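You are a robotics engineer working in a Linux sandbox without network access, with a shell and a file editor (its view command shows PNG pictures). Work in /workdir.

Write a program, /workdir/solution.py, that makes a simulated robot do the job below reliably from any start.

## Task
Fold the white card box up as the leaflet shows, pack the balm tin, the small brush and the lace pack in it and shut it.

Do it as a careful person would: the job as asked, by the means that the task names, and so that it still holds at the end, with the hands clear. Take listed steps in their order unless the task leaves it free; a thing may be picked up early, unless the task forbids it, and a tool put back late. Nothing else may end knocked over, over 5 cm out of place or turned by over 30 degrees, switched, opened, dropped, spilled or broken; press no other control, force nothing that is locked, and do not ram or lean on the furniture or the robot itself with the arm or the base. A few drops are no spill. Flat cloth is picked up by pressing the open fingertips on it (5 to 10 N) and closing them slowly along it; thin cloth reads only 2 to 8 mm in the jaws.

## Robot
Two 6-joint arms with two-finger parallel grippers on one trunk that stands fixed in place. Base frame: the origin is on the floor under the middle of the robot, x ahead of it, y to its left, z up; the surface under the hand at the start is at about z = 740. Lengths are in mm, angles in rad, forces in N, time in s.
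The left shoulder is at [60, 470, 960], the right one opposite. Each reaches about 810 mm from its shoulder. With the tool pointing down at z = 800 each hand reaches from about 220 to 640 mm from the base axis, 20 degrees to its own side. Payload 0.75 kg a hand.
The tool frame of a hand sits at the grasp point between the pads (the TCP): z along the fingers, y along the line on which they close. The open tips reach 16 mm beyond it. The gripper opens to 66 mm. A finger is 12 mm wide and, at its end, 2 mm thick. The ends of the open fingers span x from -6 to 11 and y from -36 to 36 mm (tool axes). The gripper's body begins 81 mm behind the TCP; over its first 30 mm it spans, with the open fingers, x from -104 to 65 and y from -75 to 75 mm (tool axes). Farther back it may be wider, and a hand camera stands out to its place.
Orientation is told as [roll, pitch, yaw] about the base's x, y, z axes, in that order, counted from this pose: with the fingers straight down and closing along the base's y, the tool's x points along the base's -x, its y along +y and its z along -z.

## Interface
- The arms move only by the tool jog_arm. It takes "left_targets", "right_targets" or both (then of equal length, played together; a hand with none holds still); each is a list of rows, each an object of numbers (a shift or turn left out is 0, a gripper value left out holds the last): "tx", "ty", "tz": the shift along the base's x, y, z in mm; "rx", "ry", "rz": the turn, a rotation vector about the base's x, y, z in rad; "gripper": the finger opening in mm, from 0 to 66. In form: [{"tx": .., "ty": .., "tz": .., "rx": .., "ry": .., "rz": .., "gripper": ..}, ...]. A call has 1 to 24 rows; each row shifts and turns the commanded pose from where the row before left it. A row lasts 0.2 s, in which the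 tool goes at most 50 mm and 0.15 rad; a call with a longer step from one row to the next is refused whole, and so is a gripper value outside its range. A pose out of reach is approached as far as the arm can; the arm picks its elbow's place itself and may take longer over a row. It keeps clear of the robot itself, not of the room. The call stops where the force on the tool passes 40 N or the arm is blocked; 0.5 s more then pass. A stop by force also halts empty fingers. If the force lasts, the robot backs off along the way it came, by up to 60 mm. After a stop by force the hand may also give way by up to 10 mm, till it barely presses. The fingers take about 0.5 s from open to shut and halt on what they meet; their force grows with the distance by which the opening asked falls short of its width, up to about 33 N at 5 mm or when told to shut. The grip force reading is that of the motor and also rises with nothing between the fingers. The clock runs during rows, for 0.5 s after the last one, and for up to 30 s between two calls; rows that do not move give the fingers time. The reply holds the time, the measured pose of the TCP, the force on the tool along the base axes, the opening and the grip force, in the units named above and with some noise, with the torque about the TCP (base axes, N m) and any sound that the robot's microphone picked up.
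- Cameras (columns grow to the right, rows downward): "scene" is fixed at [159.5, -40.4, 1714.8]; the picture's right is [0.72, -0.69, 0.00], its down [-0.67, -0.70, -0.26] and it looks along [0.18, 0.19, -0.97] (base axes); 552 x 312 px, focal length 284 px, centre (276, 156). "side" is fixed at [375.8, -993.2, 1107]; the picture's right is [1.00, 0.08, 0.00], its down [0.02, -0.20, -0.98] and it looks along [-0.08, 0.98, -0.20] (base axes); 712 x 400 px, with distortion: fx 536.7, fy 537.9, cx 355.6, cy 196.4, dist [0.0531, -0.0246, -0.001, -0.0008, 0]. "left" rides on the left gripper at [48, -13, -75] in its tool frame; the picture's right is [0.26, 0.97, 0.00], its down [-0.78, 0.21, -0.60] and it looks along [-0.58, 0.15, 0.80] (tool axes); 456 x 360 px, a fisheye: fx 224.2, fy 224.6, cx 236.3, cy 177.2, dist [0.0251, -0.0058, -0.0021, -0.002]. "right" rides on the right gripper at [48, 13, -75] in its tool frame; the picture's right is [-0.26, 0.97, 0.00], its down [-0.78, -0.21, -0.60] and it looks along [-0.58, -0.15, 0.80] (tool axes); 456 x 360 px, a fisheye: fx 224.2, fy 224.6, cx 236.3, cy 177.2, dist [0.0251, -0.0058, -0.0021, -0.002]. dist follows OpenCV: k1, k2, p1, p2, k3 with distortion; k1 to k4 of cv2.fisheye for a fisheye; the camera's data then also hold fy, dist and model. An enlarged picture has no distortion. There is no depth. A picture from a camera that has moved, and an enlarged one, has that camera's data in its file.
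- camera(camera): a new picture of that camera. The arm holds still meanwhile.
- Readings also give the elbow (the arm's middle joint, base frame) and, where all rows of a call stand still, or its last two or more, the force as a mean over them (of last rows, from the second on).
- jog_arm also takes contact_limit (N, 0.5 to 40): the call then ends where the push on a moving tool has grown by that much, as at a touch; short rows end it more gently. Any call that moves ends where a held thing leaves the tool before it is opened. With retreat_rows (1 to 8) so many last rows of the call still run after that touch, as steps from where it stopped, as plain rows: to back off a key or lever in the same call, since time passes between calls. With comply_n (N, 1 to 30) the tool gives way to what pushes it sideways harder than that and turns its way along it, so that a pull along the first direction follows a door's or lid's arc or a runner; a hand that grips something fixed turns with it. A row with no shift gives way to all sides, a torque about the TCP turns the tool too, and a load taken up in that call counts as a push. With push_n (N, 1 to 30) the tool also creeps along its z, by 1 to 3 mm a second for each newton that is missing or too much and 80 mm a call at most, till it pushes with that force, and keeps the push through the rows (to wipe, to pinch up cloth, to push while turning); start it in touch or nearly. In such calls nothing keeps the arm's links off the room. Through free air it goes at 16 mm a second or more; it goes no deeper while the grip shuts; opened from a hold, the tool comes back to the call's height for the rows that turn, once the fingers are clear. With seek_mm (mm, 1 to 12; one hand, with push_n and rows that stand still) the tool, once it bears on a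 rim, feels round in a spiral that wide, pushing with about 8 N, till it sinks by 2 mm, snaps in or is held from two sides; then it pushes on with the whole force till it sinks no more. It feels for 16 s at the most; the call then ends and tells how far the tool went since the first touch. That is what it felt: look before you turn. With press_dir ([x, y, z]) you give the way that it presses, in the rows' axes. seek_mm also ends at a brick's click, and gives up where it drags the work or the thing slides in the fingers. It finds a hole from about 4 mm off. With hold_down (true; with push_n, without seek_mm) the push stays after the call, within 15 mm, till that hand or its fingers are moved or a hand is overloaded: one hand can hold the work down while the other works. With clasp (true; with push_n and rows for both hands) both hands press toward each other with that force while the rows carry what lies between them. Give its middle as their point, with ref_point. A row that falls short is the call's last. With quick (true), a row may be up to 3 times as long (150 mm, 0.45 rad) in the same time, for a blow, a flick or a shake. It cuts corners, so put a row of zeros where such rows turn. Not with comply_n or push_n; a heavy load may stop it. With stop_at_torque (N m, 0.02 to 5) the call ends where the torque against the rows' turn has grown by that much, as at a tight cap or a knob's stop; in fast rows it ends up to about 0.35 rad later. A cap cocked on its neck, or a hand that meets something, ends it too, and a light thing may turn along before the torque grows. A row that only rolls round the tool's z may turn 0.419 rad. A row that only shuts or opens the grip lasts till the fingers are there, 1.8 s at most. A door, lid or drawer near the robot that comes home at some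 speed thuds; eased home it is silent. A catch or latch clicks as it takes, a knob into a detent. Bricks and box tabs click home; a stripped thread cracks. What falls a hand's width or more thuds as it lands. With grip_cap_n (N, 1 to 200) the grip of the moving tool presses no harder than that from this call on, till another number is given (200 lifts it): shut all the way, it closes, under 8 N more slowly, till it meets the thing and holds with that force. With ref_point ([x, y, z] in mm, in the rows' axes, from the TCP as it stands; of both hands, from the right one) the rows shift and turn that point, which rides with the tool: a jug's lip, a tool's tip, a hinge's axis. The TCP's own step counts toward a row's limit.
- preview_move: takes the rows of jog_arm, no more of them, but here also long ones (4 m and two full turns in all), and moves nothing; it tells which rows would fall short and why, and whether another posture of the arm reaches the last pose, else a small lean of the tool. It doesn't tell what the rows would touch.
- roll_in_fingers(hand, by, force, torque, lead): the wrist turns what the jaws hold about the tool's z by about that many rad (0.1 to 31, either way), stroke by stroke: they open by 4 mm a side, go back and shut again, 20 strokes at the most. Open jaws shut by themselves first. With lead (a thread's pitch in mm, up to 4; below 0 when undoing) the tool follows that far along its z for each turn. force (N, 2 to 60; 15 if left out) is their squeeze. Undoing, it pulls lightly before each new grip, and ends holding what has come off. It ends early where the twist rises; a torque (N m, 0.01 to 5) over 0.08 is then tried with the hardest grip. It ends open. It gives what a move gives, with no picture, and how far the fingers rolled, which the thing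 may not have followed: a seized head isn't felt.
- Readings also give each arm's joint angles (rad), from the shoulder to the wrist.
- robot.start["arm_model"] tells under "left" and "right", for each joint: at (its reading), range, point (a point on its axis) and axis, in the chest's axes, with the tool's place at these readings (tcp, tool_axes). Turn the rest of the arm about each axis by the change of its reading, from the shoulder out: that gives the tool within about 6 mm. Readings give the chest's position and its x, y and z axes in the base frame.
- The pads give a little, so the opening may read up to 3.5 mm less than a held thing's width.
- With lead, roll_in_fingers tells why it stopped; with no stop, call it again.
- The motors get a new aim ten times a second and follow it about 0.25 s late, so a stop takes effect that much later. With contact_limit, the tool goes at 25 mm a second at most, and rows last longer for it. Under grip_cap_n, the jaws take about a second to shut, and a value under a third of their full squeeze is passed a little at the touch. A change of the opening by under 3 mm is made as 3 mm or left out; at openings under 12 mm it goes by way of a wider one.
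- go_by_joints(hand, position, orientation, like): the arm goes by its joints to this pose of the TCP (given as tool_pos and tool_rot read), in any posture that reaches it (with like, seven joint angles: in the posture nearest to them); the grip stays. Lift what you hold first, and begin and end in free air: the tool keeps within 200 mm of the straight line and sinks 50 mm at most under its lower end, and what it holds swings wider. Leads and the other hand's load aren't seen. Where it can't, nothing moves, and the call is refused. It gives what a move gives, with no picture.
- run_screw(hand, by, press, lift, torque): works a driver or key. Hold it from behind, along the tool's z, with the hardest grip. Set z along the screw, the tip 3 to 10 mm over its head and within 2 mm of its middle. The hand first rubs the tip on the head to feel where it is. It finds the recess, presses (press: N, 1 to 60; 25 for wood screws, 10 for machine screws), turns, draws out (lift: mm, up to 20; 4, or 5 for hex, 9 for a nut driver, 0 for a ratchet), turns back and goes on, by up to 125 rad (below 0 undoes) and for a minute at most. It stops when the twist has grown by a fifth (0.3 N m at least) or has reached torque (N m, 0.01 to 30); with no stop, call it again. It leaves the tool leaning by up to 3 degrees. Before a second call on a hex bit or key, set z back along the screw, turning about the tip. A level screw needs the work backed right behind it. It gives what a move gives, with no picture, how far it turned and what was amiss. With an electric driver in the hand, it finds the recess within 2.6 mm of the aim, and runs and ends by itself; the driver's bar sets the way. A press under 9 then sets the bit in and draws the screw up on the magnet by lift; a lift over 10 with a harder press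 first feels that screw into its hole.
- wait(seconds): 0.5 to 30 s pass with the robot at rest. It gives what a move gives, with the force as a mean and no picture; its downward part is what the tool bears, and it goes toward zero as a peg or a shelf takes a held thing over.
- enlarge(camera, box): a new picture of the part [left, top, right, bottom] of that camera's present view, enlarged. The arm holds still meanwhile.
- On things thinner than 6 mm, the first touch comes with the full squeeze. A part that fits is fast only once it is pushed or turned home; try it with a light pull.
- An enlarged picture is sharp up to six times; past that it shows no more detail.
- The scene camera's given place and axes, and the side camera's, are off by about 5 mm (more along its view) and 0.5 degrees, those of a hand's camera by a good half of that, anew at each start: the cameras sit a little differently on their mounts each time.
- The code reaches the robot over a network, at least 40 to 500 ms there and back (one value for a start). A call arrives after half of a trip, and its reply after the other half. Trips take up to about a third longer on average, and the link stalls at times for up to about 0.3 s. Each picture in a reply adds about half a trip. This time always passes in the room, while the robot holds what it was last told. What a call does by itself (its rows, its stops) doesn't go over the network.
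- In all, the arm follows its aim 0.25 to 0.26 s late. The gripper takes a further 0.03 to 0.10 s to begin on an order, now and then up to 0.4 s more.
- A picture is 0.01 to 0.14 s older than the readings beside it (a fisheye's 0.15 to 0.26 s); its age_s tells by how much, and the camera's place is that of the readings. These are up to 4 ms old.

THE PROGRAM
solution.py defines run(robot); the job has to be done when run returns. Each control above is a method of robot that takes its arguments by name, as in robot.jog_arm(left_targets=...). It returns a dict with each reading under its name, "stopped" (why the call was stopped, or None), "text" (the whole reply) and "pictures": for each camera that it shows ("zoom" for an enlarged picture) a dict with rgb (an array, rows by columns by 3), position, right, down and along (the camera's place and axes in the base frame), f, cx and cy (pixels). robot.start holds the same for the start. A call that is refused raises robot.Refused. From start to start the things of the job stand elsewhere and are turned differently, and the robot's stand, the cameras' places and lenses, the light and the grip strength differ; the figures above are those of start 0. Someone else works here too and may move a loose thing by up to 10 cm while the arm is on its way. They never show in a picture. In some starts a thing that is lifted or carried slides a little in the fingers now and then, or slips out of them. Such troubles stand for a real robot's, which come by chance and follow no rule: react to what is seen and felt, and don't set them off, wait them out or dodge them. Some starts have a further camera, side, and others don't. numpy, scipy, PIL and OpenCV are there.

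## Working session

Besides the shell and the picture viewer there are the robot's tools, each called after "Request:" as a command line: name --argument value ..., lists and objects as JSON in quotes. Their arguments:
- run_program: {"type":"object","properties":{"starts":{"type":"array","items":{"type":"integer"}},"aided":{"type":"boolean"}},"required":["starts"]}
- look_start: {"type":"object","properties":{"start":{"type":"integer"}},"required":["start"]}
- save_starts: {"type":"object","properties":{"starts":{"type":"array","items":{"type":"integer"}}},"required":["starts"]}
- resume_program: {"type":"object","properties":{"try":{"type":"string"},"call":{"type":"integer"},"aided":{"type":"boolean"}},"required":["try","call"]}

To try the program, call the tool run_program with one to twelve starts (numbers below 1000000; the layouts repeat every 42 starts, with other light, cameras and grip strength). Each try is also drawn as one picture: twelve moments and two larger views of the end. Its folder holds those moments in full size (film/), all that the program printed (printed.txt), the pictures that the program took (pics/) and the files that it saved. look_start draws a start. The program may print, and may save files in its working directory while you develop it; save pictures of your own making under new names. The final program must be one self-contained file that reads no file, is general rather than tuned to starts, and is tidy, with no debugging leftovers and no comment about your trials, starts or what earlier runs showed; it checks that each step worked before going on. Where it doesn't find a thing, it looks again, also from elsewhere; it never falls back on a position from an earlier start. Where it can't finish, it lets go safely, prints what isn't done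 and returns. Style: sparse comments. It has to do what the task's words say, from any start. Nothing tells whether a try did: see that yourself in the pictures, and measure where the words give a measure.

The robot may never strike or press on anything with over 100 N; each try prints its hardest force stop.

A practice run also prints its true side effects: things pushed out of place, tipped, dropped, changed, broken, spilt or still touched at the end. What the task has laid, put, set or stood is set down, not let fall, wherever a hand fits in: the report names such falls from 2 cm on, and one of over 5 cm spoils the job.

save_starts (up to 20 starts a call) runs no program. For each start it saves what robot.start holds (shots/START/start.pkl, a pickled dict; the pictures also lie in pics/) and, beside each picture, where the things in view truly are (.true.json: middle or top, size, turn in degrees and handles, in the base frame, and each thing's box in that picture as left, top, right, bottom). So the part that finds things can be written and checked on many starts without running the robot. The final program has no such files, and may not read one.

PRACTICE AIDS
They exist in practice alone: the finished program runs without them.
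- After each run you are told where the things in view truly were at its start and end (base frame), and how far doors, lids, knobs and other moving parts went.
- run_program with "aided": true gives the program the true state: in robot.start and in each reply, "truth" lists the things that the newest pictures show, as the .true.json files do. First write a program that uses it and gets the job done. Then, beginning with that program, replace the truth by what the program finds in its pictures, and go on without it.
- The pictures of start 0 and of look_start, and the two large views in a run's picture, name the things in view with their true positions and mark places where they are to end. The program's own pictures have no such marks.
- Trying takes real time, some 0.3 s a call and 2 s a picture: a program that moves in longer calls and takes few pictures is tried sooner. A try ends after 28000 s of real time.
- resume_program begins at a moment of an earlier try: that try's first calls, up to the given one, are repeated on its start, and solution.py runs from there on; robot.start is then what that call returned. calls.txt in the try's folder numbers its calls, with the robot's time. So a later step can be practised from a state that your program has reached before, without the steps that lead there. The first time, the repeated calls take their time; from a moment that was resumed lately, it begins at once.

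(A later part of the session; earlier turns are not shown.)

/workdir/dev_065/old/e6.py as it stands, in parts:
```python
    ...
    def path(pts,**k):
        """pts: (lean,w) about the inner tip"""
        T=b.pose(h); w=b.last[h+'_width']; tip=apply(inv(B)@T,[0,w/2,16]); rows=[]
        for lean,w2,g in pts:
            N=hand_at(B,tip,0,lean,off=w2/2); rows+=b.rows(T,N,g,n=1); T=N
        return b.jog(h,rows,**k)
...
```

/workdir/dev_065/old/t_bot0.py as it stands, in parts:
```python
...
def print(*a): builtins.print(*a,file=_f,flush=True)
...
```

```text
truly, at the end (base frame, mm): white card box middle [358.0, -23.0, 741.0], turned -18.0 degrees; balm tin middle [409.0, -23.0, 753.0], turned 95.0 degrees; white card box inside top [359.0, -22.0, 743.0], turned -18.0 degrees; small brush middle [328.0, -37.0, 753.0], turned -15.0 degrees; lace pack middle [339.0, 13.0, 752.0], turned 162.0 degrees; brown cream jar middle [320.0, -355.0, 760.0], turned -90.0 degrees; white cream jar middle [395.0, -355.0, 760.0], turned -90.0 degrees; blue cream dauber middle [320.0, -285.0, 769.0], turned -90.0 degrees; black cream dauber middle [395.0, -285.0, 769.0], turned -90.0 degrees; black cream jar middle [470.0, -355.0, 760.0], turned -90.0 degrees; white cream dauber middle [470.0, -285.0, 769.0], turned -90.0 degrees
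truly, parts that move: white card box back wall turns from 90 (shut) to 0 (open) degrees: -0 at the start, -1.2 to 90.5 on the way, 87.5 at the end; white card box left side turns from 90 (shut) to 0 (open) degrees: 0 at the start, 0 to 144.3 on the way, 89.5 at the end; white card box front wall turns from 90 (shut) to 0 (open) degrees: -0 at the start, -0.2 to 90.7 on the way, 89.6 at the end; white card box left back ear turns from 90 (shut) to 0 (open) degrees: 0 at the start, -21.8 to 170.9 on the way, 89.4 at the end; white card box right side turns from 90 (shut) to 0 (open) degrees: 0 at the start, 0 to 138.7 on the way, 89.5 at the end; white card box wall top turns from 90 (shut) to 0 (open) degrees: -0 at the start, -2.3 to 81.8 on the way, 78 at the end; white card box right back ear turns from 90 (shut) to 0 (open) degrees: 0 at the start, -9.6 to 170 on the way, 89.4 at the end; white card box left front ear turns from 90 (shut) to 0 (open) degrees: -0 at the start, -21.8 to 169.6 on the way, 89.6 at the end
The box is folded, packed and shut.

start 139: the program ran to its end; ended at 2160 s after 1704 calls; force stops 1, the hardest at 40 N; side effects: none; picture: runs/068_start139/film.png
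truly, at the start (base frame, mm): white card box middle [356.0, 211.0, 741.0], turned 11.0 degrees; balm tin middle [469.0, -12.0, 750.0], turned -2.0 degrees; white card box inside top [355.0, 213.0, 743.0], turned 11.0 degrees; small brush middle [361.0, -49.0, 750.0], turned 102.0 degrees; lace pack middle [421.0, -166.0, 749.0], turned 58.0 degrees; blue cream dauber middle [320.0, -285.0, 769.0], turned -90.0 degrees; white card box inner wall middle [385.0, 63.0, 741.0], turned to 0.0 degrees (shut 90.0, open 0.0); black cream dauber middle [395.0, -285.0, 769.0], turned -90.0 degrees; white card box wall top middle [380.0, 90.0, 741.0], turned to -0.0 degrees (shut 90.0, open 0.0); white card box left front ear middle [261.0, 93.0, 741.0], turned to -0.0 degrees (shut 90.0, open 0.0); white cream dauber middle [470.0, -285.0, 769.0], turned -90.0 degrees; white card box front wall middle [374.0, 117.0, 741.0], turned to -0.0 degrees (shut 90.0, open 0.0); white card box back wall middle [337.0, 306.0, 741.0], turned to -0.0 degrees (shut 90.0, open 0.0); white card box left side middle [242.0, 189.0, 741.0], turned to 0.0 degrees (shut 90.0, open 0.0); white card box right side middle [469.0, 234.0, 741.0], turned to 0.0 degrees (shut 90.0, open 0.0); brown cream jar middle [320.0, -355.0, 760.0], turned -90.0 degrees
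truly, at the end (base frame, mm): white card box middle [364.0, -22.0, 741.0], turned 0.0 degrees; white card box inside top [364.0, -21.0, 743.0], turned 0.0 degrees; small brush middle [342.0, -43.0, 753.0], turned 180.0 degrees; brown cream jar middle [320.0, -355.0, 760.0], turned -90.0 degrees; white cream jar middle [395.0, -355.0, 760.0], turned -90.0 degrees; blue cream dauber middle [320.0, -285.0, 769.0], turned -90.0 degrees; black cream dauber middle [395.0, -285.0, 769.0], turned -90.0 degrees; black cream jar middle [470.0, -355.0, 760.0], turned -90.0 degrees
truly, parts that move: white card box inner wall turns from 90 (shut) to 0 (open) degrees: 0 at the start, -2.2 to 125.7 on the way, 97.9 at the end; white card box wall top turns from 90 (shut) to 0 (open) degrees: -0 at the start, -2.4 to 86.9 on the way, 81.1 at the end; white card box left front ear turns from 90 (shut) to 0 (open) degrees: -0 at the start, -16.1 to 168.4 on the way, 89.6 at the end; white card box front wall turns from 90 (shut) to 0 (open) degrees: -0 at the start, -0.7 to 90.7 on the way, 89.5 at the end; white card box back wall turns from 90 (shut) to 0 (open) degrees: -0 at the start, -1.3 to 90.5 on the way, 87.6 at the end; white card box left side turns from 90 (shut) to 0 (open) degrees: 0 at the start, 0 to 141.1 on the way, 89.5 at the end; white card box right side turns from 90 (shut) to 0 (open) degrees: 0 at the start, 0 to 138.4 on the way, 89.5 at the end; white card box lid flap turns from 90 (shut) to 0 (open) degrees: 0 at the start, 0 to 126.1 on the way, 85.8 at the end
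The box is folded, packed and shut.

start 140: the program ran to its end; ended at 2126 s after 1863 calls; force stops 2, the hardest at 40 N; side effects: none; picture: runs/068_start140/film.png
truly, at the start (base frame, mm): white card box middle [318.0, 256.0, 741.0], turned 9.0 degrees; balm tin middle [324.0, 25.0, 750.0], turned -163.0 degrees; white card box inside top [317.0, 258.0, 743.0], turned 9.0 degrees; small brush middle [521.0, -21.0, 750.0], turned 144.0 degrees; lace pack middle [411.0, -73.0, 749.0], turned -93.0 degrees; white card box right back ear middle [418.0, 368.0, 741.0], turned to 0.0 degrees (shut 90.0, open 0.0); white card box right side middle [432.0, 274.0, 741.0], turned to 0.0 degrees (shut 90.0, open 0.0); white card box right lid wing middle [393.0, 460.0, 741.0], turned to 0.0 degrees (shut 90.0, open 0.0); white card box back wall middle [303.0, 352.0, 741.0], turned to -0.0 degrees (shut 90.0, open 0.0); white card box lid middle [289.0, 442.0, 741.0], turned to -0.0 degrees (shut 90.0, open 0.0); white card box right front ear middle [447.0, 177.0, 741.0], turned to -0.0 degrees (shut 90.0, open 0.0); box leaflet middle [681.0, 313.0, 873.0], turned -85.0 degrees; black cream dauber middle [345.0, -235.0, 769.0], turned -90.0 degrees; white cream dauber middle [420.0, -235.0, 769.0], turned -90.0 degrees; blue cream dauber middle [270.0, -235.0, 769.0], turned -90.0 degrees; white card box front wall middle [332.0, 161.0, 741.0], turned to -0.0 degrees (shut 90.0, open 0.0)
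truly, at the end (base frame, mm): white card box middle [365.0, -29.0, 741.0], turned 10.0 degrees; balm tin middle [416.0, 2.0, 753.0], turned 103.0 degrees; white card box inside top [364.0, -28.0, 743.0], turned 10.0 degrees; small brush middle [344.0, -57.0, 753.0], turned -167.0 degrees; lace pack middle [329.0, -9.0, 752.0], turned -170.0 degrees; brown cream jar middle [270.0, -305.0, 760.0], turned -90.0 degrees; white cream jar middle [345.0, -305.0, 760.0], turned -90.0 degrees; black cream jar middle [420.0, -305.0, 760.0], turned -90.0 degrees; blue cream dauber middle [270.0, -235.0, 769.0], turned -90.0 degrees; black cream dauber middle [345.0, -235.0, 769.0], turned -90.0 degrees; blue cream jar middle [495.0, -305.0, 760.0], turned -90.0 degrees; white cream dauber middle [420.0, -235.0, 769.0], turned -90.0 degrees
truly, parts that move: white card box right back ear turns from 90 (shut) to 0 (open) degrees: 0 at the start, -6.9 to 171.2 on the way, 89.4 at the end; white card box right side turns from 90 (shut) to 0 (open) degrees: 0 at the start, -0.1 to 137.9 on the way, 89.4 at the end; white card box right lid wing turns from 90 (shut) to 0 (open) degrees: 0 at the start, -0.1 to 167.5 on the way, 91 at the end; white card box back wall turns from 90 (shut) to 0 (open) degrees: -0 at the start, -1.2 to 90.5 on the way, 87.5 at the end; white card box lid turns from 90 (shut) to 0 (open) degrees: -0 at the start, -0.9 to 93.3 on the way, 93.3 at the end; white card box right front ear turns from 90 (shut) to 0 (open) degrees: -0 at the start, -7 to 168.1 on the way, 89.6 at the end; white card box front wall turns from 90 (shut) to 0 (open) degrees: -0 at the start, -0.3 to 92.1 on the way, 89.6 at the end; white card box inner wall turns from 90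 (shut) to 0 (open) degrees: -0 at the start, -2.6 to 127.1 on the way, 102.3 at the end
The box is folded, packed and shut.

start 141: the program ran to its end; ended at 2310 s after 2044 calls; force stops 4, the hardest at 40 N; side effects: none; picture: runs/068_start141/film.png
truly, at the start (base frame, mm): white card box middle [483.0, 199.0, 741.0], turned 0.0 degrees; balm tin middle [421.0, -41.0, 750.0], turned 120.0 degrees; white card box inside top [483.0, 200.0, 743.0], turned 0.0 degrees; small brush middle [523.0, -121.0, 750.0], turned -177.0 degrees; lace pack middle [348.0, 9.0, 749.0], turned -96.0 degrees; white card box left side middle [367.0, 198.0, 741.0], turned to 0.0 degrees (shut 90.0, open 0.0); white card box left front ear middle [367.0, 101.0, 741.0], turned to -0.0 degrees (shut 90.0, open 0.0); blue cream dauber middle [420.0, -285.0, 769.0], turned -90.0 degrees; white card box left back ear middle [367.0, 294.0, 741.0], turned to 0.0 degrees (shut 90.0, open 0.0); white card box inner wall middle [483.0, 47.0, 741.0], turned to -0.0 degrees (shut 90.0, open 0.0); white card box front wall middle [483.0, 102.0, 741.0], turned to -0.0 degrees (shut 90.0, open 0.0); white card box wall top middle [483.0, 75.0, 741.0], turned to -0.0 degrees (shut 90.0, open 0.0); black cream dauber middle [495.0, -285.0, 769.0], turned -90.0 degrees; white card box back wall middle [483.0, 295.0, 741.0], turned to -0.0 degrees (shut 90.0, open 0.0); brown cream jar middle [420.0, -355.0, 760.0], turned -90.0 degrees; white card box left lid wing middle [377.0, 389.0, 741.0], turned to 0.0 degrees (shut 90.0, open 0.0)
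truly, at the end (base frame, mm): white card box middle [360.0, -64.0, 741.0], turned -27.0 degrees; balm tin middle [411.0, -75.0, 753.0], turned -69.0 degrees; white card box inside top [361.0, -63.0, 743.0], turned -27.0 degrees; small brush middle [330.0, -81.0, 753.0], turned 150.0 degrees; lace pack middle [346.0, -34.0, 752.0], turned -30.0 degrees; brown cream jar middle [420.0, -355.0, 760.0], turned -90.0 degrees; blue cream dauber middle [420.0, -285.0, 769.0], turned -90.0 degrees; white cream jar middle [495.0, -355.0, 760.0], turned -90.0 degrees
truly, parts that move: white card box left side turns from 90 (shut) to 0 (open) degrees: 0 at the start, 0 to 140.2 on the way, 89.6 at the end; white card box left front ear turns from 90 (shut) to 0 (open) degrees: -0 at the start, -13.1 to 167.7 on the way, 89.6 at the end; white card box left back ear turns from 90 (shut) to 0 (open) degrees: 0 at the start, -13.1 to 166.2 on the way, 89.4 at the end; white card box inner wall turns from 90 (shut) to 0 (open) degrees: -0 at the start, -0.2 to 125.2 on the way, 101.5 at the end; white card box front wall turns from 90 (shut) to 0 (open) degrees: -0 at the start, -0.2 to 90.7 on the way, 89.6 at the end; white card box wall top turns from 90 (shut) to 0 (open) degrees: -0 at the start, -2.4 to 83.7 on the way, 77.5 at the end; white card box back wall turns from 90 (shut) to 0 (open) degrees: -0 at the start, -1 to 90.6 on the way, 87.6 at the end; white card box left lid wing turns from 90 (shut) to 0 (open) degrees: 0 at the start, 0 to 172 on the way, 94.1 at the end
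The box is folded, packed and shut.

start 142: the program ran to its end; ended at 2824 s after 2005 calls; force stops 3, the hardest at 40 N; side effects: none; picture: runs/068_start142/film.png
truly, at the start (base frame, mm): white card box middle [516.0, 266.0, 741.0], turned 1.0 degrees; balm tin middle [385.0, 54.0, 750.0], turned -173.0 degrees; white card box inside top [516.0, 267.0, 743.0], turned 1.0 degrees; small brush middle [316.0, -48.0, 750.0], turned 57.0 degrees; lace pack middle [592.0, 28.0, 749.0], turned 28.0 degrees; white card box left back ear middle [399.0, 360.0, 741.0], turned to 0.0 degrees (shut 90.0, open 0.0); blue cream dauber middle [370.0, -235.0, 769.0], turned -90.0 degrees; white card box left side middle [400.0, 265.0, 741.0], turned to 0.0 degrees (shut 90.0, open 0.0); black cream dauber middle [445.0, -235.0, 769.0], turned -90.0 degrees; white card box left front ear middle [401.0, 167.0, 741.0], turned to -0.0 degrees (shut 90.0, open 0.0); white card box left lid wing middle [409.0, 455.0, 741.0], turned to 0.0 degrees (shut 90.0, open 0.0); white card box inner wall middle [517.0, 114.0, 741.0], turned to -0.0 degrees (shut 90.0, open 0.0); white card box back wall middle [515.0, 362.0, 741.0], turned to -0.0 degrees (shut 90.0, open 0.0); white card box wall top middle [517.0, 141.0, 741.0], turned to -0.0 degrees (shut 90.0, open 0.0); white cream dauber middle [520.0, -235.0, 769.0], turned -90.0 degrees; white card box lid middle [514.0, 453.0, 741.0], turned to -0.0 degrees (shut 90.0, open 0.0)
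truly, at the end (base frame, mm): white card box middle [377.0, -14.0, 741.0], turned 10.0 degrees; balm tin middle [417.0, 15.0, 753.0], turned 151.0 degrees; white card box inside top [377.0, -13.0, 743.0], turned 10.0 degrees; small brush middle [353.0, -39.0, 753.0], turned -167.0 degrees; lace pack middle [340.0, 6.0, 752.0], turned 11.0 degrees; brown cream jar middle [370.0, -305.0, 760.0], turned -90.0 degrees; white cream jar middle [445.0, -305.0, 760.0], turned -90.0 degrees; blue cream dauber middle [370.0, -235.0, 769.0], turned -90.0 degrees
truly, parts that move: white card box left back ear turns from 90 (shut) to 0 (open) degrees: 0 at the start, -15.8 to 172 on the way, 89.5 at the end; white card box left side turns from 90 (shut) to 0 (open) degrees: 0 at the start, 0 to 141.3 on the way, 89.4 at the end; white card box left front ear turns from 90 (shut) to 0 (open) degrees: -0 at the start, -15.8 to 165.7 on the way, 89.6 at the end; white card box left lid wing turns from 90 (shut) to 0 (open) degrees: 0 at the start, 0 to 171.4 on the way, 93.4 at the end; white card box inner wall turns from 90 (shut) to 0 (open) degrees: -0 at the start, -3.7 to 126.6 on the way, 91.5 at the end; white card box back wall turns from 90 (shut) to 0 (open) degrees: -0 at the start, -1 to 90.5 on the way, 87.5 at the end; white card box wall top turns from 90 (shut) to 0 (open) degrees: -0 at the start, -2.2 to 91.9 on the way, 87.7 at the end; white card box lid turns from 90 (shut) to 0 (open) degrees: -0 at the start, -0.2 to 93.4 on the way, 93.4 at the end
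The box is folded, packed and shut.

start 143: the program ran to its end; ended at 2215 s after 1895 calls; force stops 4, the hardest at 40 N; side effects: none; picture: runs/068_start143/film.png
truly, at the start (base frame, mm): white card box middle [424.0, 257.0, 741.0], turned 28.0 degrees; balm tin middle [301.0, -36.0, 750.0], turned -87.0 degrees; white card box inside top [423.0, 258.0, 743.0], turned 28.0 degrees; small brush middle [490.0, -35.0, 750.0], turned -26.0 degrees; lace pack middle [605.0, 41.0, 749.0], turned 139.0 degrees; white card box left side middle [321.0, 202.0, 741.0], turned to 0.0 degrees (shut 90.0, open 0.0); white card box left back ear middle [276.0, 286.0, 741.0], turned to 0.0 degrees (shut 90.0, open 0.0); white card box left front ear middle [368.0, 116.0, 741.0], turned to -0.0 degrees (shut 90.0, open 0.0); white card box back wall middle [378.0, 342.0, 741.0], turned to -0.0 degrees (shut 90.0, open 0.0); white card box front wall middle [469.0, 172.0, 741.0], turned to -0.0 degrees (shut 90.0, open 0.0); white card box wall top middle [482.0, 147.0, 741.0], turned to 0.0 degrees (shut 90.0, open 0.0); white card box inner wall middle [495.0, 123.0, 741.0], turned to 0.0 degrees (shut 90.0, open 0.0); white card box left lid wing middle [240.0, 374.0, 741.0], turned to 0.0 degrees (shut 90.0, open 0.0); white card box right side middle [526.0, 312.0, 741.0], turned to 0.0 degrees (shut 90.0, open 0.0); white card box lid middle [335.0, 422.0, 741.0], turned to 0.0 degrees (shut 90.0, open 0.0); white card box right back ear middle [480.0, 396.0, 741.0], turned to 0.0 degrees (shut 90.0, open 0.0)
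truly, at the end (base frame, mm): white card box middle [380.0, 1.0, 741.0], turned -8.0 degrees; balm tin middle [429.0, 6.0, 753.0], turned -166.0 degrees; white card box inside top [381.0, 2.0, 743.0], turned -8.0 degrees; small brush middle [357.0, -16.0, 753.0], turned -8.0 degrees; lace pack middle [357.0, 39.0, 752.0], turned 170.0 degrees; brown cream jar middle [374.0, -305.0, 760.0], turned -90.0 degrees; white cream jar middle [445.0, -305.0, 760.0], turned -90.0 degrees; blue cream dauber middle [370.0, -235.0, 769.0], turned -90.0 degrees
truly, parts that move: white card box left side turns from 90 (shut) to 0 (open) degrees: 0 at the start, 0 to 139.4 on the way, 89.2 at the end; white card box left back ear turns from 90 (shut) to 0 (open) degrees: 0 at the start, -10.2 to 165.7 on the way, 89.5 at the end; white card box left front ear turns from 90 (shut) to 0 (open) degrees: -0 at the start, -10.2 to 165.9 on the way, 89.6 at the end; white card box back wall turns from 90 (shut) to 0 (open) degrees: -0 at the start, -1.1 to 90.5 on the way, 89.4 at the end; white card box front wall turns from 90 (shut) to 0 (open) degrees: -0 at the start, -1.1 to 90.7 on the way, 89.5 at the end; white card box wall top turns from 90 (shut) to 0 (open) degrees: 0 at the start, -2.4 to 86.5 on the way, 81.6 at the end; white card box inner wall turns from 90 (shut) to 0 (open) degrees: 0 at the start, -3 to 125.5 on the way, 97.4 at the end; white card box left lid wing turns from 90 (shut) to 0 (open) degrees: 0 at the start, 0 to 172 on the way, 93.5 at the end
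The box is folded, packed and shut.

start 144: the program ran to its end; ended at 2190 s after 1893 calls; force stops 1, the hardest at 40 N; side effects: none; picture: runs/068_start144/film.png
truly, at the start (base frame, mm): white card box middle [349.0, 212.0, 741.0], turned -16.0 degrees; balm tin middle [337.0, -216.0, 750.0], turned -45.0 degrees; white card box inside top [349.0, 214.0, 743.0], turned -16.0 degrees; small brush middle [417.0, -40.0, 750.0], turned -135.0 degrees; lace pack middle [291.0, -45.0, 749.0], turned -10.0 degrees; white card box right side middle [461.0, 180.0, 741.0], turned to 0.0 degrees (shut 90.0, open 0.0); white card box right back ear middle [487.0, 273.0, 741.0], turned to 0.0 degrees (shut 90.0, open 0.0); white card box back wall middle [375.0, 305.0, 741.0], turned to -0.0 degrees (shut 90.0, open 0.0); white card box inner wall middle [308.0, 66.0, 741.0], turned to -0.0 degrees (shut 90.0, open 0.0); white card box right front ear middle [434.0, 87.0, 741.0], turned to -0.0 degrees (shut 90.0, open 0.0); white card box right lid wing middle [502.0, 367.0, 741.0], turned to 0.0 degrees (shut 90.0, open 0.0); white card box front wall middle [323.0, 119.0, 741.0], turned to -0.0 degrees (shut 90.0, open 0.0); white card box lid middle [400.0, 392.0, 741.0], turned to -0.0 degrees (shut 90.0, open 0.0); white card box wall top middle [315.0, 92.0, 741.0], turned to -0.0 degrees (shut 90.0, open 0.0); white card box left side middle [237.0, 243.0, 741.0], turned to 0.0 degrees (shut 90.0, open 0.0); white card box left back ear middle [263.0, 336.0, 741.0], turned to 0.0 degrees (shut 90.0, open 0.0)
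truly, at the end (base frame, mm): white card box middle [366.0, -7.0, 741.0], turned 0.0 degrees; balm tin middle [410.0, 5.0, 753.0], turned -114.0 degrees; white card box inside top [366.0, -5.0, 743.0], turned 0.0 degrees; small brush middle [337.0, -34.0, 753.0], turned 2.0 degrees; lace pack middle [335.0, 17.0, 752.0], turned -180.0 degrees; brown cream jar middle [320.0, -355.0, 760.0], turned -90.0 degrees; white cream jar middle [395.0, -355.0, 760.0], turned -90.0 degrees; blue cream dauber middle [320.0, -285.0, 769.0], turned -90.0 degrees; black cream dauber middle [395.0, -285.0, 769.0], turned -90.0 degrees; black cream jar middle [470.0, -355.0, 760.0], turned -90.0 degrees; white cream dauber middle [470.0, -285.0, 769.0], turned -90.0 degrees
truly, parts that move: white card box right side turns from 90 (shut) to 0 (open) degrees: 0 at the start, 0 to 136 on the way, 89.4 at the end; white card box right back ear turns from 90 (shut) to 0 (open) degrees: 0 at the start, -4.9 to 165.5 on the way, 89.4 at the end; white card box back wall turns from 90 (shut) to 0 (open) degrees: -0 at the start, -1 to 90.5 on the way, 87.4 at the end; white card box inner wall turns from 90 (shut) to 0 (open) degrees: -0 at the start, -3.3 to 125.6 on the way, 99.6 at the end; white card box right front ear turns from 90 (shut) to 0 (open) degrees: -0 at the start, -5 to 165.3 on the way, 89.6 at the end; white card box right lid wing turns from 90 (shut) to 0 (open) degrees: 0 at the start, 0 to 162.2 on the way, 89.6 at the end; white card box front wall turns from 90 (shut) to 0 (open) degrees: -0 at the start, -0.3 to 92.3 on the way, 89.5 at the end; white card box lid turns from 90 (shut) to 0 (open) degrees: -0 at the start, -0.3 to 92.7 on the way, 92.7 at the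 end
The box is folded, packed and shut.

start 145: the program ran to its end; ended at 1972 s after 1670 calls; force stops 4, the hardest at 40 N; side effects: none; picture: runs/068_start145/film.png
truly, at the start (base frame, mm): white card box middle [358.0, 263.0, 741.0], turned 19.0 degrees; balm tin middle [285.0, 69.0, 750.0], turned -24.0 degrees; white card box inside top [357.0, 265.0, 743.0], turned 19.0 degrees; small brush middle [454.0, -112.0, 750.0], turned -37.0 degrees; lace pack middle [383.0, 0.0, 749.0], turned -119.0 degrees; white card box back wall middle [327.0, 354.0, 741.0], turned to 0.0 degrees (shut 90.0, open 0.0); white card box right back ear middle [437.0, 391.0, 741.0], turned to 0.0 degrees (shut 90.0, open 0.0); white card box inner wall middle [406.0, 119.0, 741.0], turned to 0.0 degrees (shut 90.0, open 0.0); white card box lid middle [298.0, 440.0, 741.0], turned to 0.0 degrees (shut 90.0, open 0.0); white card box right lid wing middle [397.0, 477.0, 741.0], turned to 0.0 degrees (shut 90.0, open 0.0); white card box left front ear middle [279.0, 134.0, 741.0], turned to -0.0 degrees (shut 90.0, open 0.0); white card box wall top middle [397.0, 145.0, 741.0], turned to 0.0 degrees (shut 90.0, open 0.0); white card box right side middle [468.0, 300.0, 741.0], turned to 0.0 degrees (shut 90.0, open 0.0); white card box left back ear middle [217.0, 317.0, 741.0], turned to 0.0 degrees (shut 90.0, open 0.0); white card box front wall middle [388.0, 172.0, 741.0], turned to -0.0 degrees (shut 90.0, open 0.0); white card box left lid wing middle [197.0, 410.0, 741.0], turned to 0.0 degrees (shut 90.0, open 0.0)
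truly, at the end (base frame, mm): white card box middle [371.0, -6.0, 741.0], turned 5.0 degrees; balm tin middle [576.0, 480.0, 750.0], turned -77.0 degrees; white card box inside top [371.0, -5.0, 743.0], turned 5.0 degrees; small brush middle [353.0, -27.0, 753.0], turned 4.0 degrees; lace pack middle [261.0, -290.0, 749.0], turned -179.0 degrees; white card box lid flap middle [353.0, 219.0, 853.0], turned to 64.0 degrees (shut 90.0, open 0.0); brown cream jar middle [320.0, -355.0, 760.0], turned -90.0 degrees; white cream jar middle [395.0, -355.0, 760.0], turned -90.0 degrees; blue cream dauber middle [320.0, -285.0, 769.0], turned -90.0 degrees; black cream dauber middle [395.0, -285.0, 769.0], turned -90.0 degrees; black cream jar middle [470.0, -355.0, 760.0], turned -90.0 degrees; white card box left lid wing middle [272.0, 151.0, 815.0], turned to 94.1 degrees (shut 90.0, open 0.0); white cream dauber middle [470.0, -285.0, 769.0], turned -90.0 degrees; white card box lid middle [357.0, 166.0, 797.0], turned to 8.5 degrees (shut 90.0, open 0.0)
truly, parts that move: white card box back wall turns from 90 (shut) to 0 (open) degrees: 0 at the start, -1.1 to 74.9 on the way, 24 at the end; white card box right back ear turns from 90 (shut) to 0 (open) degrees: 0 at the start, -4.7 to 171.9 on the way, 91.4 at the end; white card box inner wall turns from 90 (shut) to 0 (open) degrees: 0 at the start, -5.1 to 128.2 on the way, 92.2 at the end; white card box lid turns from 90 (shut) to 0 (open) degrees: 0 at the start, -0.2 to 26.6 on the way, 8.5 at the end; white card box right lid wing turns from 90 (shut) to 0 (open) degrees: 0 at the start, 0 to 169.3 on the way, 93.9 at the end; white card box left front ear turns from 90 (shut) to 0 (open) degrees: -0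 at the start, -12.9 to 167.5 on the way, 89.6 at the end; white card box wall top turns from 90 (shut) to 0 (open) degrees: 0 at the start, -3 to 89 on the way, 87 at the end; white card box right side turns from 90 (shut) to 0 (open) degrees: 0 at the start, 0 to 135.9 on the way, 89 at the end
Stopped: the right arm is held up on its way. Not done: pack the tin, the brush and the laces; shut the box.

start 146: the program ran to its end; ended at 2171 s after 1893 calls; force stops 3, the hardest at 40 N; side effects: none; picture: runs/068_start146/film.png
truly, at the start (base frame, mm): white card box middle [336.0, 253.0, 741.0], turned 26.0 degrees; balm tin middle [291.0, 11.0, 750.0], turned 161.0 degrees; white card box inside top [335.0, 254.0, 743.0], turned 26.0 degrees; small brush middle [323.0, -80.0, 750.0], turned -154.0 degrees; lace pack middle [455.0, 29.0, 749.0], turned -35.0 degrees; white card box right back ear middle [397.0, 390.0, 741.0], turned to 0.0 degrees (shut 90.0, open 0.0); white card box right lid wing middle [346.0, 470.0, 741.0], turned to 0.0 degrees (shut 90.0, open 0.0); white card box inner wall middle [404.0, 117.0, 741.0], turned to 0.0 degrees (shut 90.0, open 0.0); white card box left front ear middle [276.0, 114.0, 741.0], turned to -0.0 degrees (shut 90.0, open 0.0); white card box right side middle [440.0, 305.0, 741.0], turned to 0.0 degrees (shut 90.0, open 0.0); white card box wall top middle [392.0, 142.0, 741.0], turned to 0.0 degrees (shut 90.0, open 0.0); black cream dauber middle [345.0, -185.0, 769.0], turned -90.0 degrees; white card box back wall middle [293.0, 339.0, 741.0], turned to -0.0 degrees (shut 90.0, open 0.0); white cream dauber middle [420.0, -185.0, 769.0], turned -90.0 degrees; white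 card box front wall middle [379.0, 167.0, 741.0], turned to -0.0 degrees (shut 90.0, open 0.0); blue cream dauber middle [270.0, -185.0, 769.0], turned -90.0 degrees
truly, at the end (base frame, mm): white card box middle [351.0, 26.0, 741.0], turned 1.0 degrees; balm tin middle [396.0, 44.0, 753.0], turned 90.0 degrees; white card box inside top [351.0, 28.0, 743.0], turned 1.0 degrees; small brush middle [326.0, 2.0, 753.0], turned -177.0 degrees; lace pack middle [317.0, 52.0, 752.0], turned 1.0 degrees; brown cream jar middle [270.0, -255.0, 760.0], turned -90.0 degrees; white cream jar middle [345.0, -255.0, 760.0], turned -90.0 degrees
truly, parts that move: white card box right back ear turns from 90 (shut) to 0 (open) degrees: 0 at the start, -8.5 to 165.5 on the way, 90.1 at the end; white card box right lid wing turns from 90 (shut) to 0 (open) degrees: 0 at the start, 0 to 169.2 on the way, 92.5 at the end; white card box inner wall turns from 90 (shut) to 0 (open) degrees: 0 at the start, -2.4 to 126.4 on the way, 103.1 at the end; white card box left front ear turns from 90 (shut) to 0 (open) degrees: -0 at the start, -15.6 to 172 on the way, 89.6 at the end; white card box right side turns from 90 (shut) to 0 (open) degrees: 0 at the start, 0 to 138.2 on the way, 89.3 at the end; white card box wall top turns from 90 (shut) to 0 (open) degrees: 0 at the start, -2.3 to 80.2 on the way, 75.8 at the end; white card box back wall turns from 90 (shut) to 0 (open) degrees: -0 at the start, -1.1 to 90.5 on the way, 87.9 at the end; white card box front wall turns from 90 (shut) to 0 (open) degrees: -0 at the start, -0.2 to 91.3 on the way, 89.6 at the end
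The box is folded, packed and shut.
```

```bash
cd /workdir/runs; python3 - <<'E'
import cv2, numpy as np, glob, os
for s,n,out in ((133,20,'a'),(137,24,'b'),(145,8,'c')):
    fs = sorted(glob.glob(f'068_start{s}/pics/*.png'), key=lambda f:int(os.path.basename(f).split('_')[0]))
    print(s,[os.path.basename(f)[:-4] for f in fs[-34:]])
    ims=[]
    for f in fs[-n:]:
        im=cv2.imread(f); h,w=im.shape[:2]
        if 'zoom' in f: im=im[:, (w-int(h*1.27))//2:(w+int(h*1.27))//2]
        im=cv2.resize(im,(320,252)); cv2.putText(im,os.path.basename(f),(5,18),0,0.5,(0,255,255),2); ims.append(im)
    c=5 if n==20 else 6 if n==24 else 4
    cv2.imwrite(f'/tmp/{out}.png',np.vstack([np.hstack(ims[i:i+c]) for i in range(0,len(ims),c)]))
E
tail -32 068_start145/calls.txt | tr '\n' ';'
```

```text
133 ['2007_zoom', '2008_zoom', '2009_zoom', '2010_zoom', '2011_zoom', '2016_right', '2019_zoom', '2020_zoom', '2021_zoom', '2022_zoom', '2026_left', '2032_right', '2038_right', '2041_zoom', '2042_zoom', '2043_zoom', '2044_zoom', '2048_left', '2054_right', '2060_right', '2064_zoom', '2065_zoom', '2066_zoom', '2067_zoom', '2071_left', '2077_right', '2083_right', '2086_zoom', '2087_zoom', '2088_zoom', '2089_zoom', '2093_left', '2099_right', '2117_zoom']
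137 ['1479_zoom', '1480_zoom', '1484_right', '1496_right', '1502_right', '1538_zoom', '1539_zoom', '1540_zoom', '1541_zoom', '1546_right', '1588_zoom', '1589_zoom', '1590_zoom', '1591_zoom', '1595_right', '1631_zoom', '1632_zoom', '1633_zoom', '1634_zoom', '1638_right', '1652_zoom', '1654_zoom', '1658_right', '1708_zoom', '1715_zoom', '1719_right', '1772_zoom', '1779_zoom', '1783_right', '1809_zoom', '1810_zoom', '1812_zoom', '1816_right', '1841_zoom']
145 ['1278_left', '1297_right', '1312_right', '1328_right', '1335_right', '1349_left', '1362_left', '1379_left', '1386_right', '1404_left', '1416_left', '1430_left', '1450_left', '1456_zoom', '1457_zoom', '1458_zoom', '1459_zoom', '1460_zoom', '1464_left', '1480_right', '1494_right', '1530_left', '1584_zoom', '1588_right', '1608_left', '1632_zoom', '1633_zoom', '1634_zoom', '1635_zoom', '1640_right', '1657_right', '1660_zoom', '1661_zoom', '1668_right']
1639 1937.5 s jog_arm;1640 1938.3 s jog_arm;1641 1939.2 s jog_arm;1642 1940.0 s jog_arm;1643 1940.8 s jog_arm;1644 1941.7 s jog_arm;1645 1942.5 s jog_arm;1646 1943.3 s jog_arm;1647 1944.2 s jog_arm;1648 1945.0 s jog_arm;1649 1945.8 s jog_arm;1650 1946.9 s jog_arm;1651 1947.7 s jog_arm;1652 1948.7 s jog_arm;1653 1949.5 s jog_arm;1654 1950.4 s jog_arm;1655 1951.2 s jog_arm;1656 1952.1 s jog_arm;1657 1952.9 s jog_arm;1658 1953.8 s jog_arm;1659 1954.6 s jog_arm;1660 1955.5 s jog_arm;1661 1956.3 s jog_arm;1662 1957.4 s jog_arm;1663 1958.4 s jog_arm;1664 1959.7 s jog_arm;1665 1960.5 s jog_arm;1666 1961.5 s jog_arm;1667 1962.4 s jog_arm;1668 1967.8 s jog_arm;1669 1970.9 s jog_arm;1670 1971.7 s jog_arm;
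```

View /tmp/b.png

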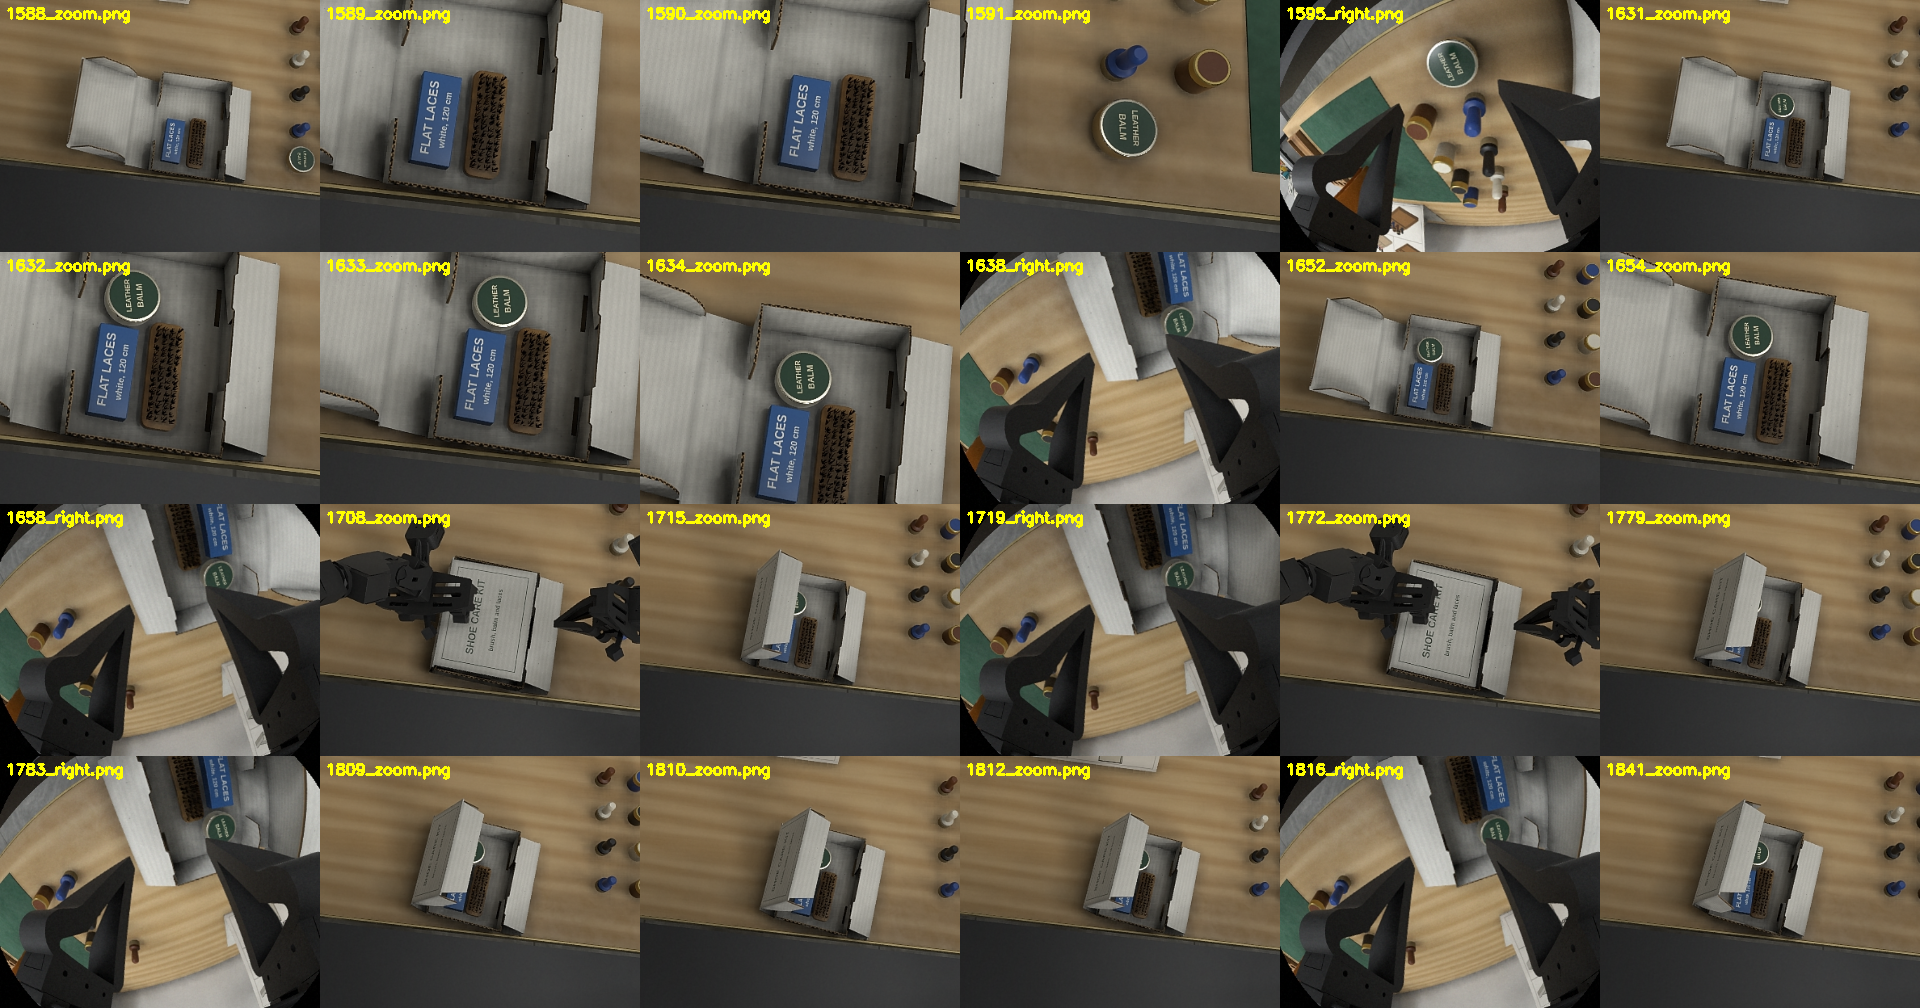

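View /tmp/c.png

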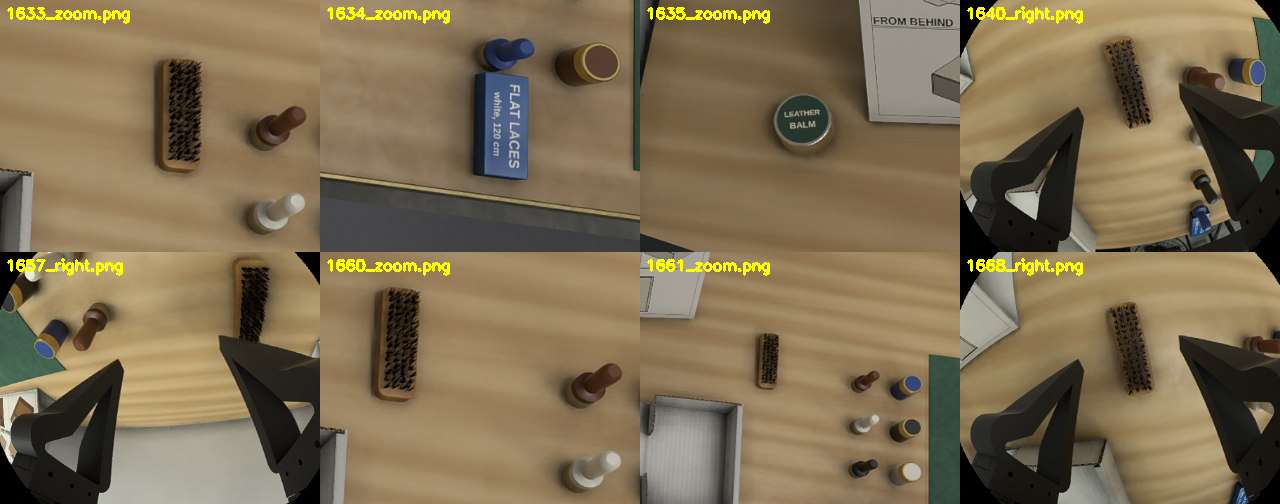

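```bash
cd /workdir/runs; python3 - <<'E'
import cv2, numpy as np, glob, os
fs = sorted(glob.glob(f'068_start133/pics/*.png'), key=lambda f:int(os.path.basename(f).split('_')[0]))
print([os.path.basename(f)[:-4] for f in fs[-62:-30]])
ims=[]
for f in fs[-52:-32]:
    im=cv2.imread(f); h,w=im.shape[:2]
    if 'zoom' in f: im=im[:, (w-int(h*1.27))//2:(w+int(h*1.27))//2]
    im=cv2.resize(im,(300,236)); cv2.putText(im,os.path.basename(f),(5,18),0,0.5,(0,255,255),2); ims.append(im)
cv2.imwrite(f'/tmp/a.png',np.vstack([np.hstack(ims[i:i+5]) for i in range(0,len(ims),5)]))
E
```

```text
['1800_zoom', '1804_right', '1841_zoom', '1842_zoom', '1843_zoom', '1844_zoom', '1845_zoom', '1850_right', '1886_zoom', '1887_zoom', '1888_zoom', '1889_zoom', '1890_zoom', '1891_zoom', '1895_right', '1899_right', '1913_zoom', '1914_zoom', '1918_right', '1922_right', '1925_zoom', '1926_zoom', '1932_right', '1936_right', '1939_zoom', '1940_zoom', '1999_zoom', '2006_zoom', '2007_zoom', '2008_zoom', '2009_zoom', '2010_zoom']
```

View /tmp/a.png

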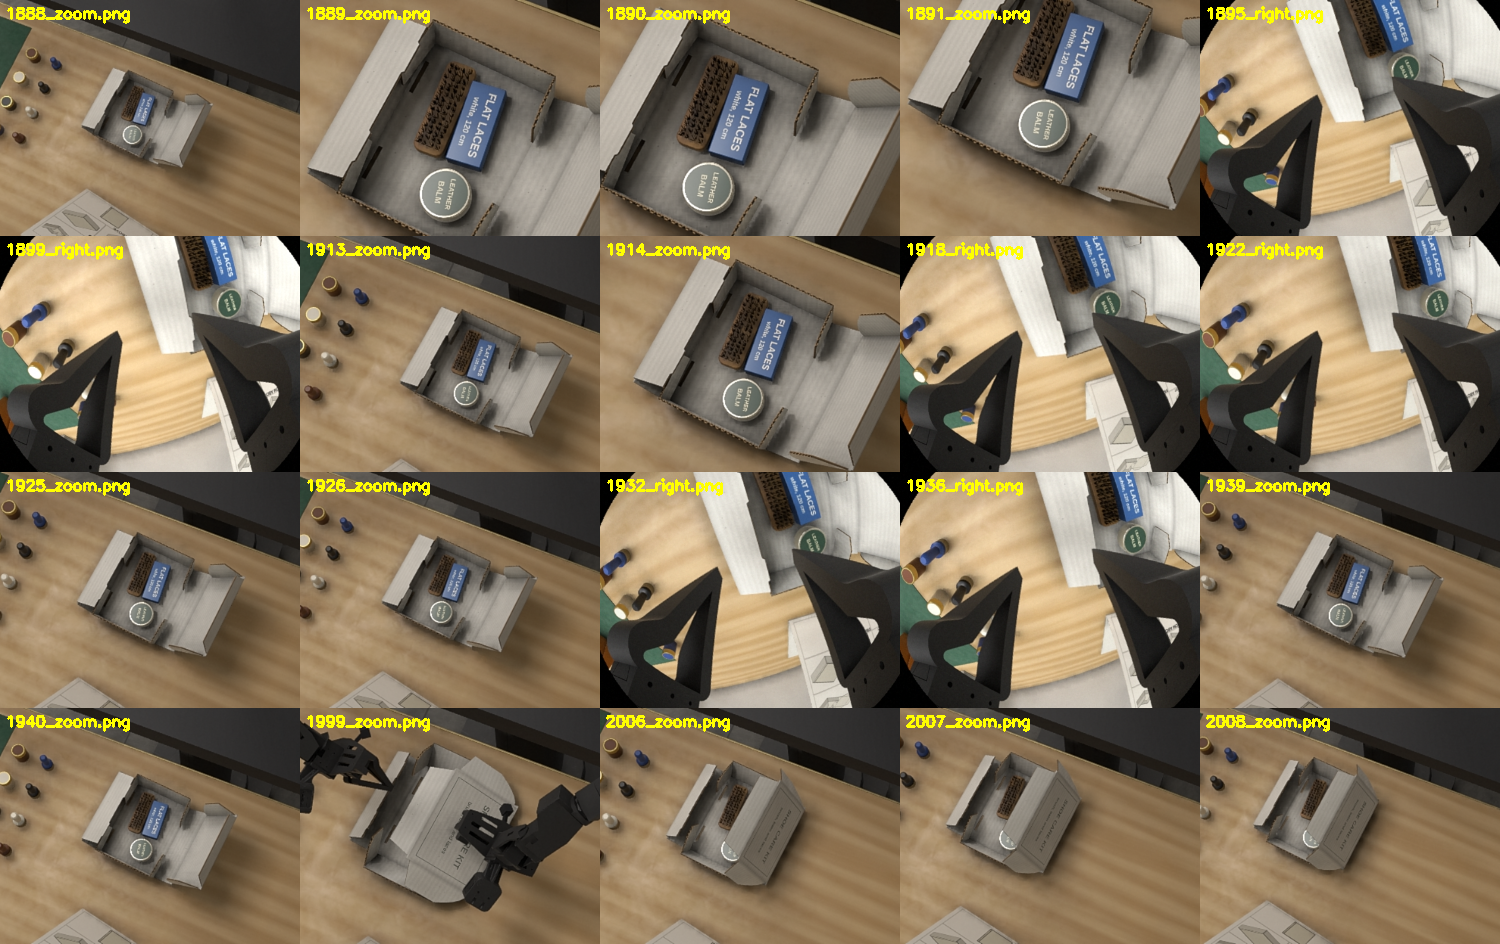

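```bash
cd /workdir/runs; python3 - <<'E'
import cv2, numpy as np, glob, os
fs = sorted(glob.glob(f'068_start137/pics/*.png'), key=lambda f:int(os.path.basename(f).split('_')[0]))
print([os.path.basename(f)[:-4] for f in fs[-56:-24]])
ims=[]
for f in fs[-49:-25]:
    im=cv2.imread(f); h,w=im.shape[:2]
    if 'zoom' in f: im=im[:, (w-int(h*1.27))//2:(w+int(h*1.27))//2]
    im=cv2.resize(im,(280,220)); cv2.putText(im,os.path.basename(f),(5,18),0,0.5,(0,255,255),2); ims.append(im)
cv2.imwrite(f'/tmp/b.png',np.vstack([np.hstack(ims[i:i+6]) for i in range(0,len(ims),6)]))
E
grep -v jog_arm 068_start145/calls.txt | tail -4;  tail -70 068_start145/calls.txt | head -40| awk '{printf "%s %s;",$1,$2}'; sed -n '/^class Front/,/^AJAR/p' /workdir/solution.py | tail -75
```

```text
['1203_right', '1217_left', '1231_left', '1245_left', '1251_right', '1265_left', '1280_left', '1296_left', '1302_zoom', '1303_zoom', '1304_zoom', '1305_zoom', '1306_zoom', '1310_left', '1327_right', '1340_right', '1377_left', '1426_zoom', '1431_right', '1453_left', '1477_zoom', '1478_zoom', '1479_zoom', '1480_zoom', '1484_right', '1496_right', '1502_right', '1538_zoom', '1539_zoom', '1540_zoom', '1541_zoom', '1546_right']
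1593 1888.5 s enlarge
1594 1889.0 s enlarge
1599 1900.3 s wait
1600 1900.4 s camera
1601 1901.8;1602 1902.7;1603 1903.5;1604 1904.3;1605 1905.2;1606 1906.1;1607 1906.9;1608 1907.8;1609 1908.6;1610 1909.5;1611 1910.3;1612 1911.1;1613 1912.0;1614 1912.8;1615 1913.7;1616 1914.7;1617 1915.5;1618 1917.1;1619 1918.2;1620 1919.0;1621 1919.8;1622 1923.1;1623 1923.9;1624 1925.0;1625 1925.8;1626 1926.6;1627 1927.5;1628 1928.3;1629 1929.1;1630 1930.0;1631 1930.8;1632 1931.6;1633 1932.5;1634 1933.3;1635 1934.2;1636 1935.0;1637 1935.8;1638 1936.7;1639 1937.5;1640 1938.3;        at, lean, _ = pushing(0)
        self.arm.go(self.hand(at + (-35, 0, 20), lean, 54), 54, 5, 2)
        self.arm.go(self.hand(at - 18 * EX, lean, 54), within=3, tries=3)
        for shares in np.array_split(np.linspace(0, 1, 9), 3):
            self.follow([pushing(share) for share in shares])

    def tip(self):
        return apply(inv(self.cell.box.pose @ self.CREASE) @ self.arm.pose, EY * self.arm.width / 2)

    def roll_over(self, pin):
        """One finger rolls the inner wall down while the other backs the front wall; True if they end on three layers."""
        arm = self.arm
        for over in range(70, 165, 10):
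            at = on_front(87, over, np.interp(over, (60, 110), (38, 30)))
            lean = np.interp(over, (60, 90, 120, 160), (-45, -32, -20, 0))
            opening = (at[0] + np.interp(over, (70, 130), (6, 3))) / np.cos(np.radians(lean))
            for _ in range(3):
                self.follow([(at, lean, opening)])
                if self.tip()[2] < at[2] + 4 or arm.force[2] > 20:
                    break
            if over == 130:
                self.cell.unpin(pin)
        self.follow([((8.5, 0, 22), 0, 10)])
        arm.grip(0, 12)
        return arm.width > 4.5

    def lock(self, press):
        """Presses on the wall's top till both tabs click."""
        box, helper = self.cell.box, self.helper
        box.moved(6, 3)
        for name, angle in {**LOCKED, "top": 58, "inner": 121}.items():
            box.expect(name, angle, 2)
        helper.go(box.pose @ press.poses[0] @ frame(p=-70 * EZ), 50, 6, 2)
        self.cell.look(helper)
        T, clicks = box.pose @ press.poses[0], helper.clicks
        helper.go(raised(T, 14), 0, 1.5)
        for force in (16, 28, 32, 35, 38):
            if helper.clicks < clicks + 2 and helper.press(force, 20, T) and force > 20:
                self.arm.send([{"tz": -2.5}])
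        helper.play([T @ frame(p=-70 * EZ)])
        return helper.clicks >= clicks + 2

    def fold(self, rounds=6):
        cell, box, pin = self.cell, self.cell.box, None
        for _ in range(rounds):
            if pin is None:
                cell.ready_for([self.ways(box.angles)])
                self.move, pin, press = cell.choose(self.ways(box.angles))
                cell.park(self.arm)
                cell.pin(pin)
            cell.hover(self.arm, self.local(self.move, (-113, 0, 80), -15), 44)
            front, over = box.angles["front"], box.angles["top"] + box.angles["inner"]
            if not cell.holding(pin):
                cell.unpin(pin)
                pin = None
            elif front < 30:
                self.lift_wall(front, over)
                box.moved(5, 2)
                box.expect("front", 35, 15)
                box.expect("inner", 35, 20)
            else:
                self.raise_wall(front, over)
                locked = self.roll_over(pin) and self.lock(press)
                pin = None
                self.arm.grip(50)
                self.arm.nudge(70 * EZ)
                for name, angle in (LOCKED if locked else SPRUNG).items():
                    box.expect(name, angle, 1.5 if locked else 4 if name == "top" else 14)
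                cell.overlook()
                if box.angles["front"] > 84:
                    return
        raise Stuck("the front wall doesn't lock")


AJAR = {"back": 25, "lid": 6, "flap": 62}
```

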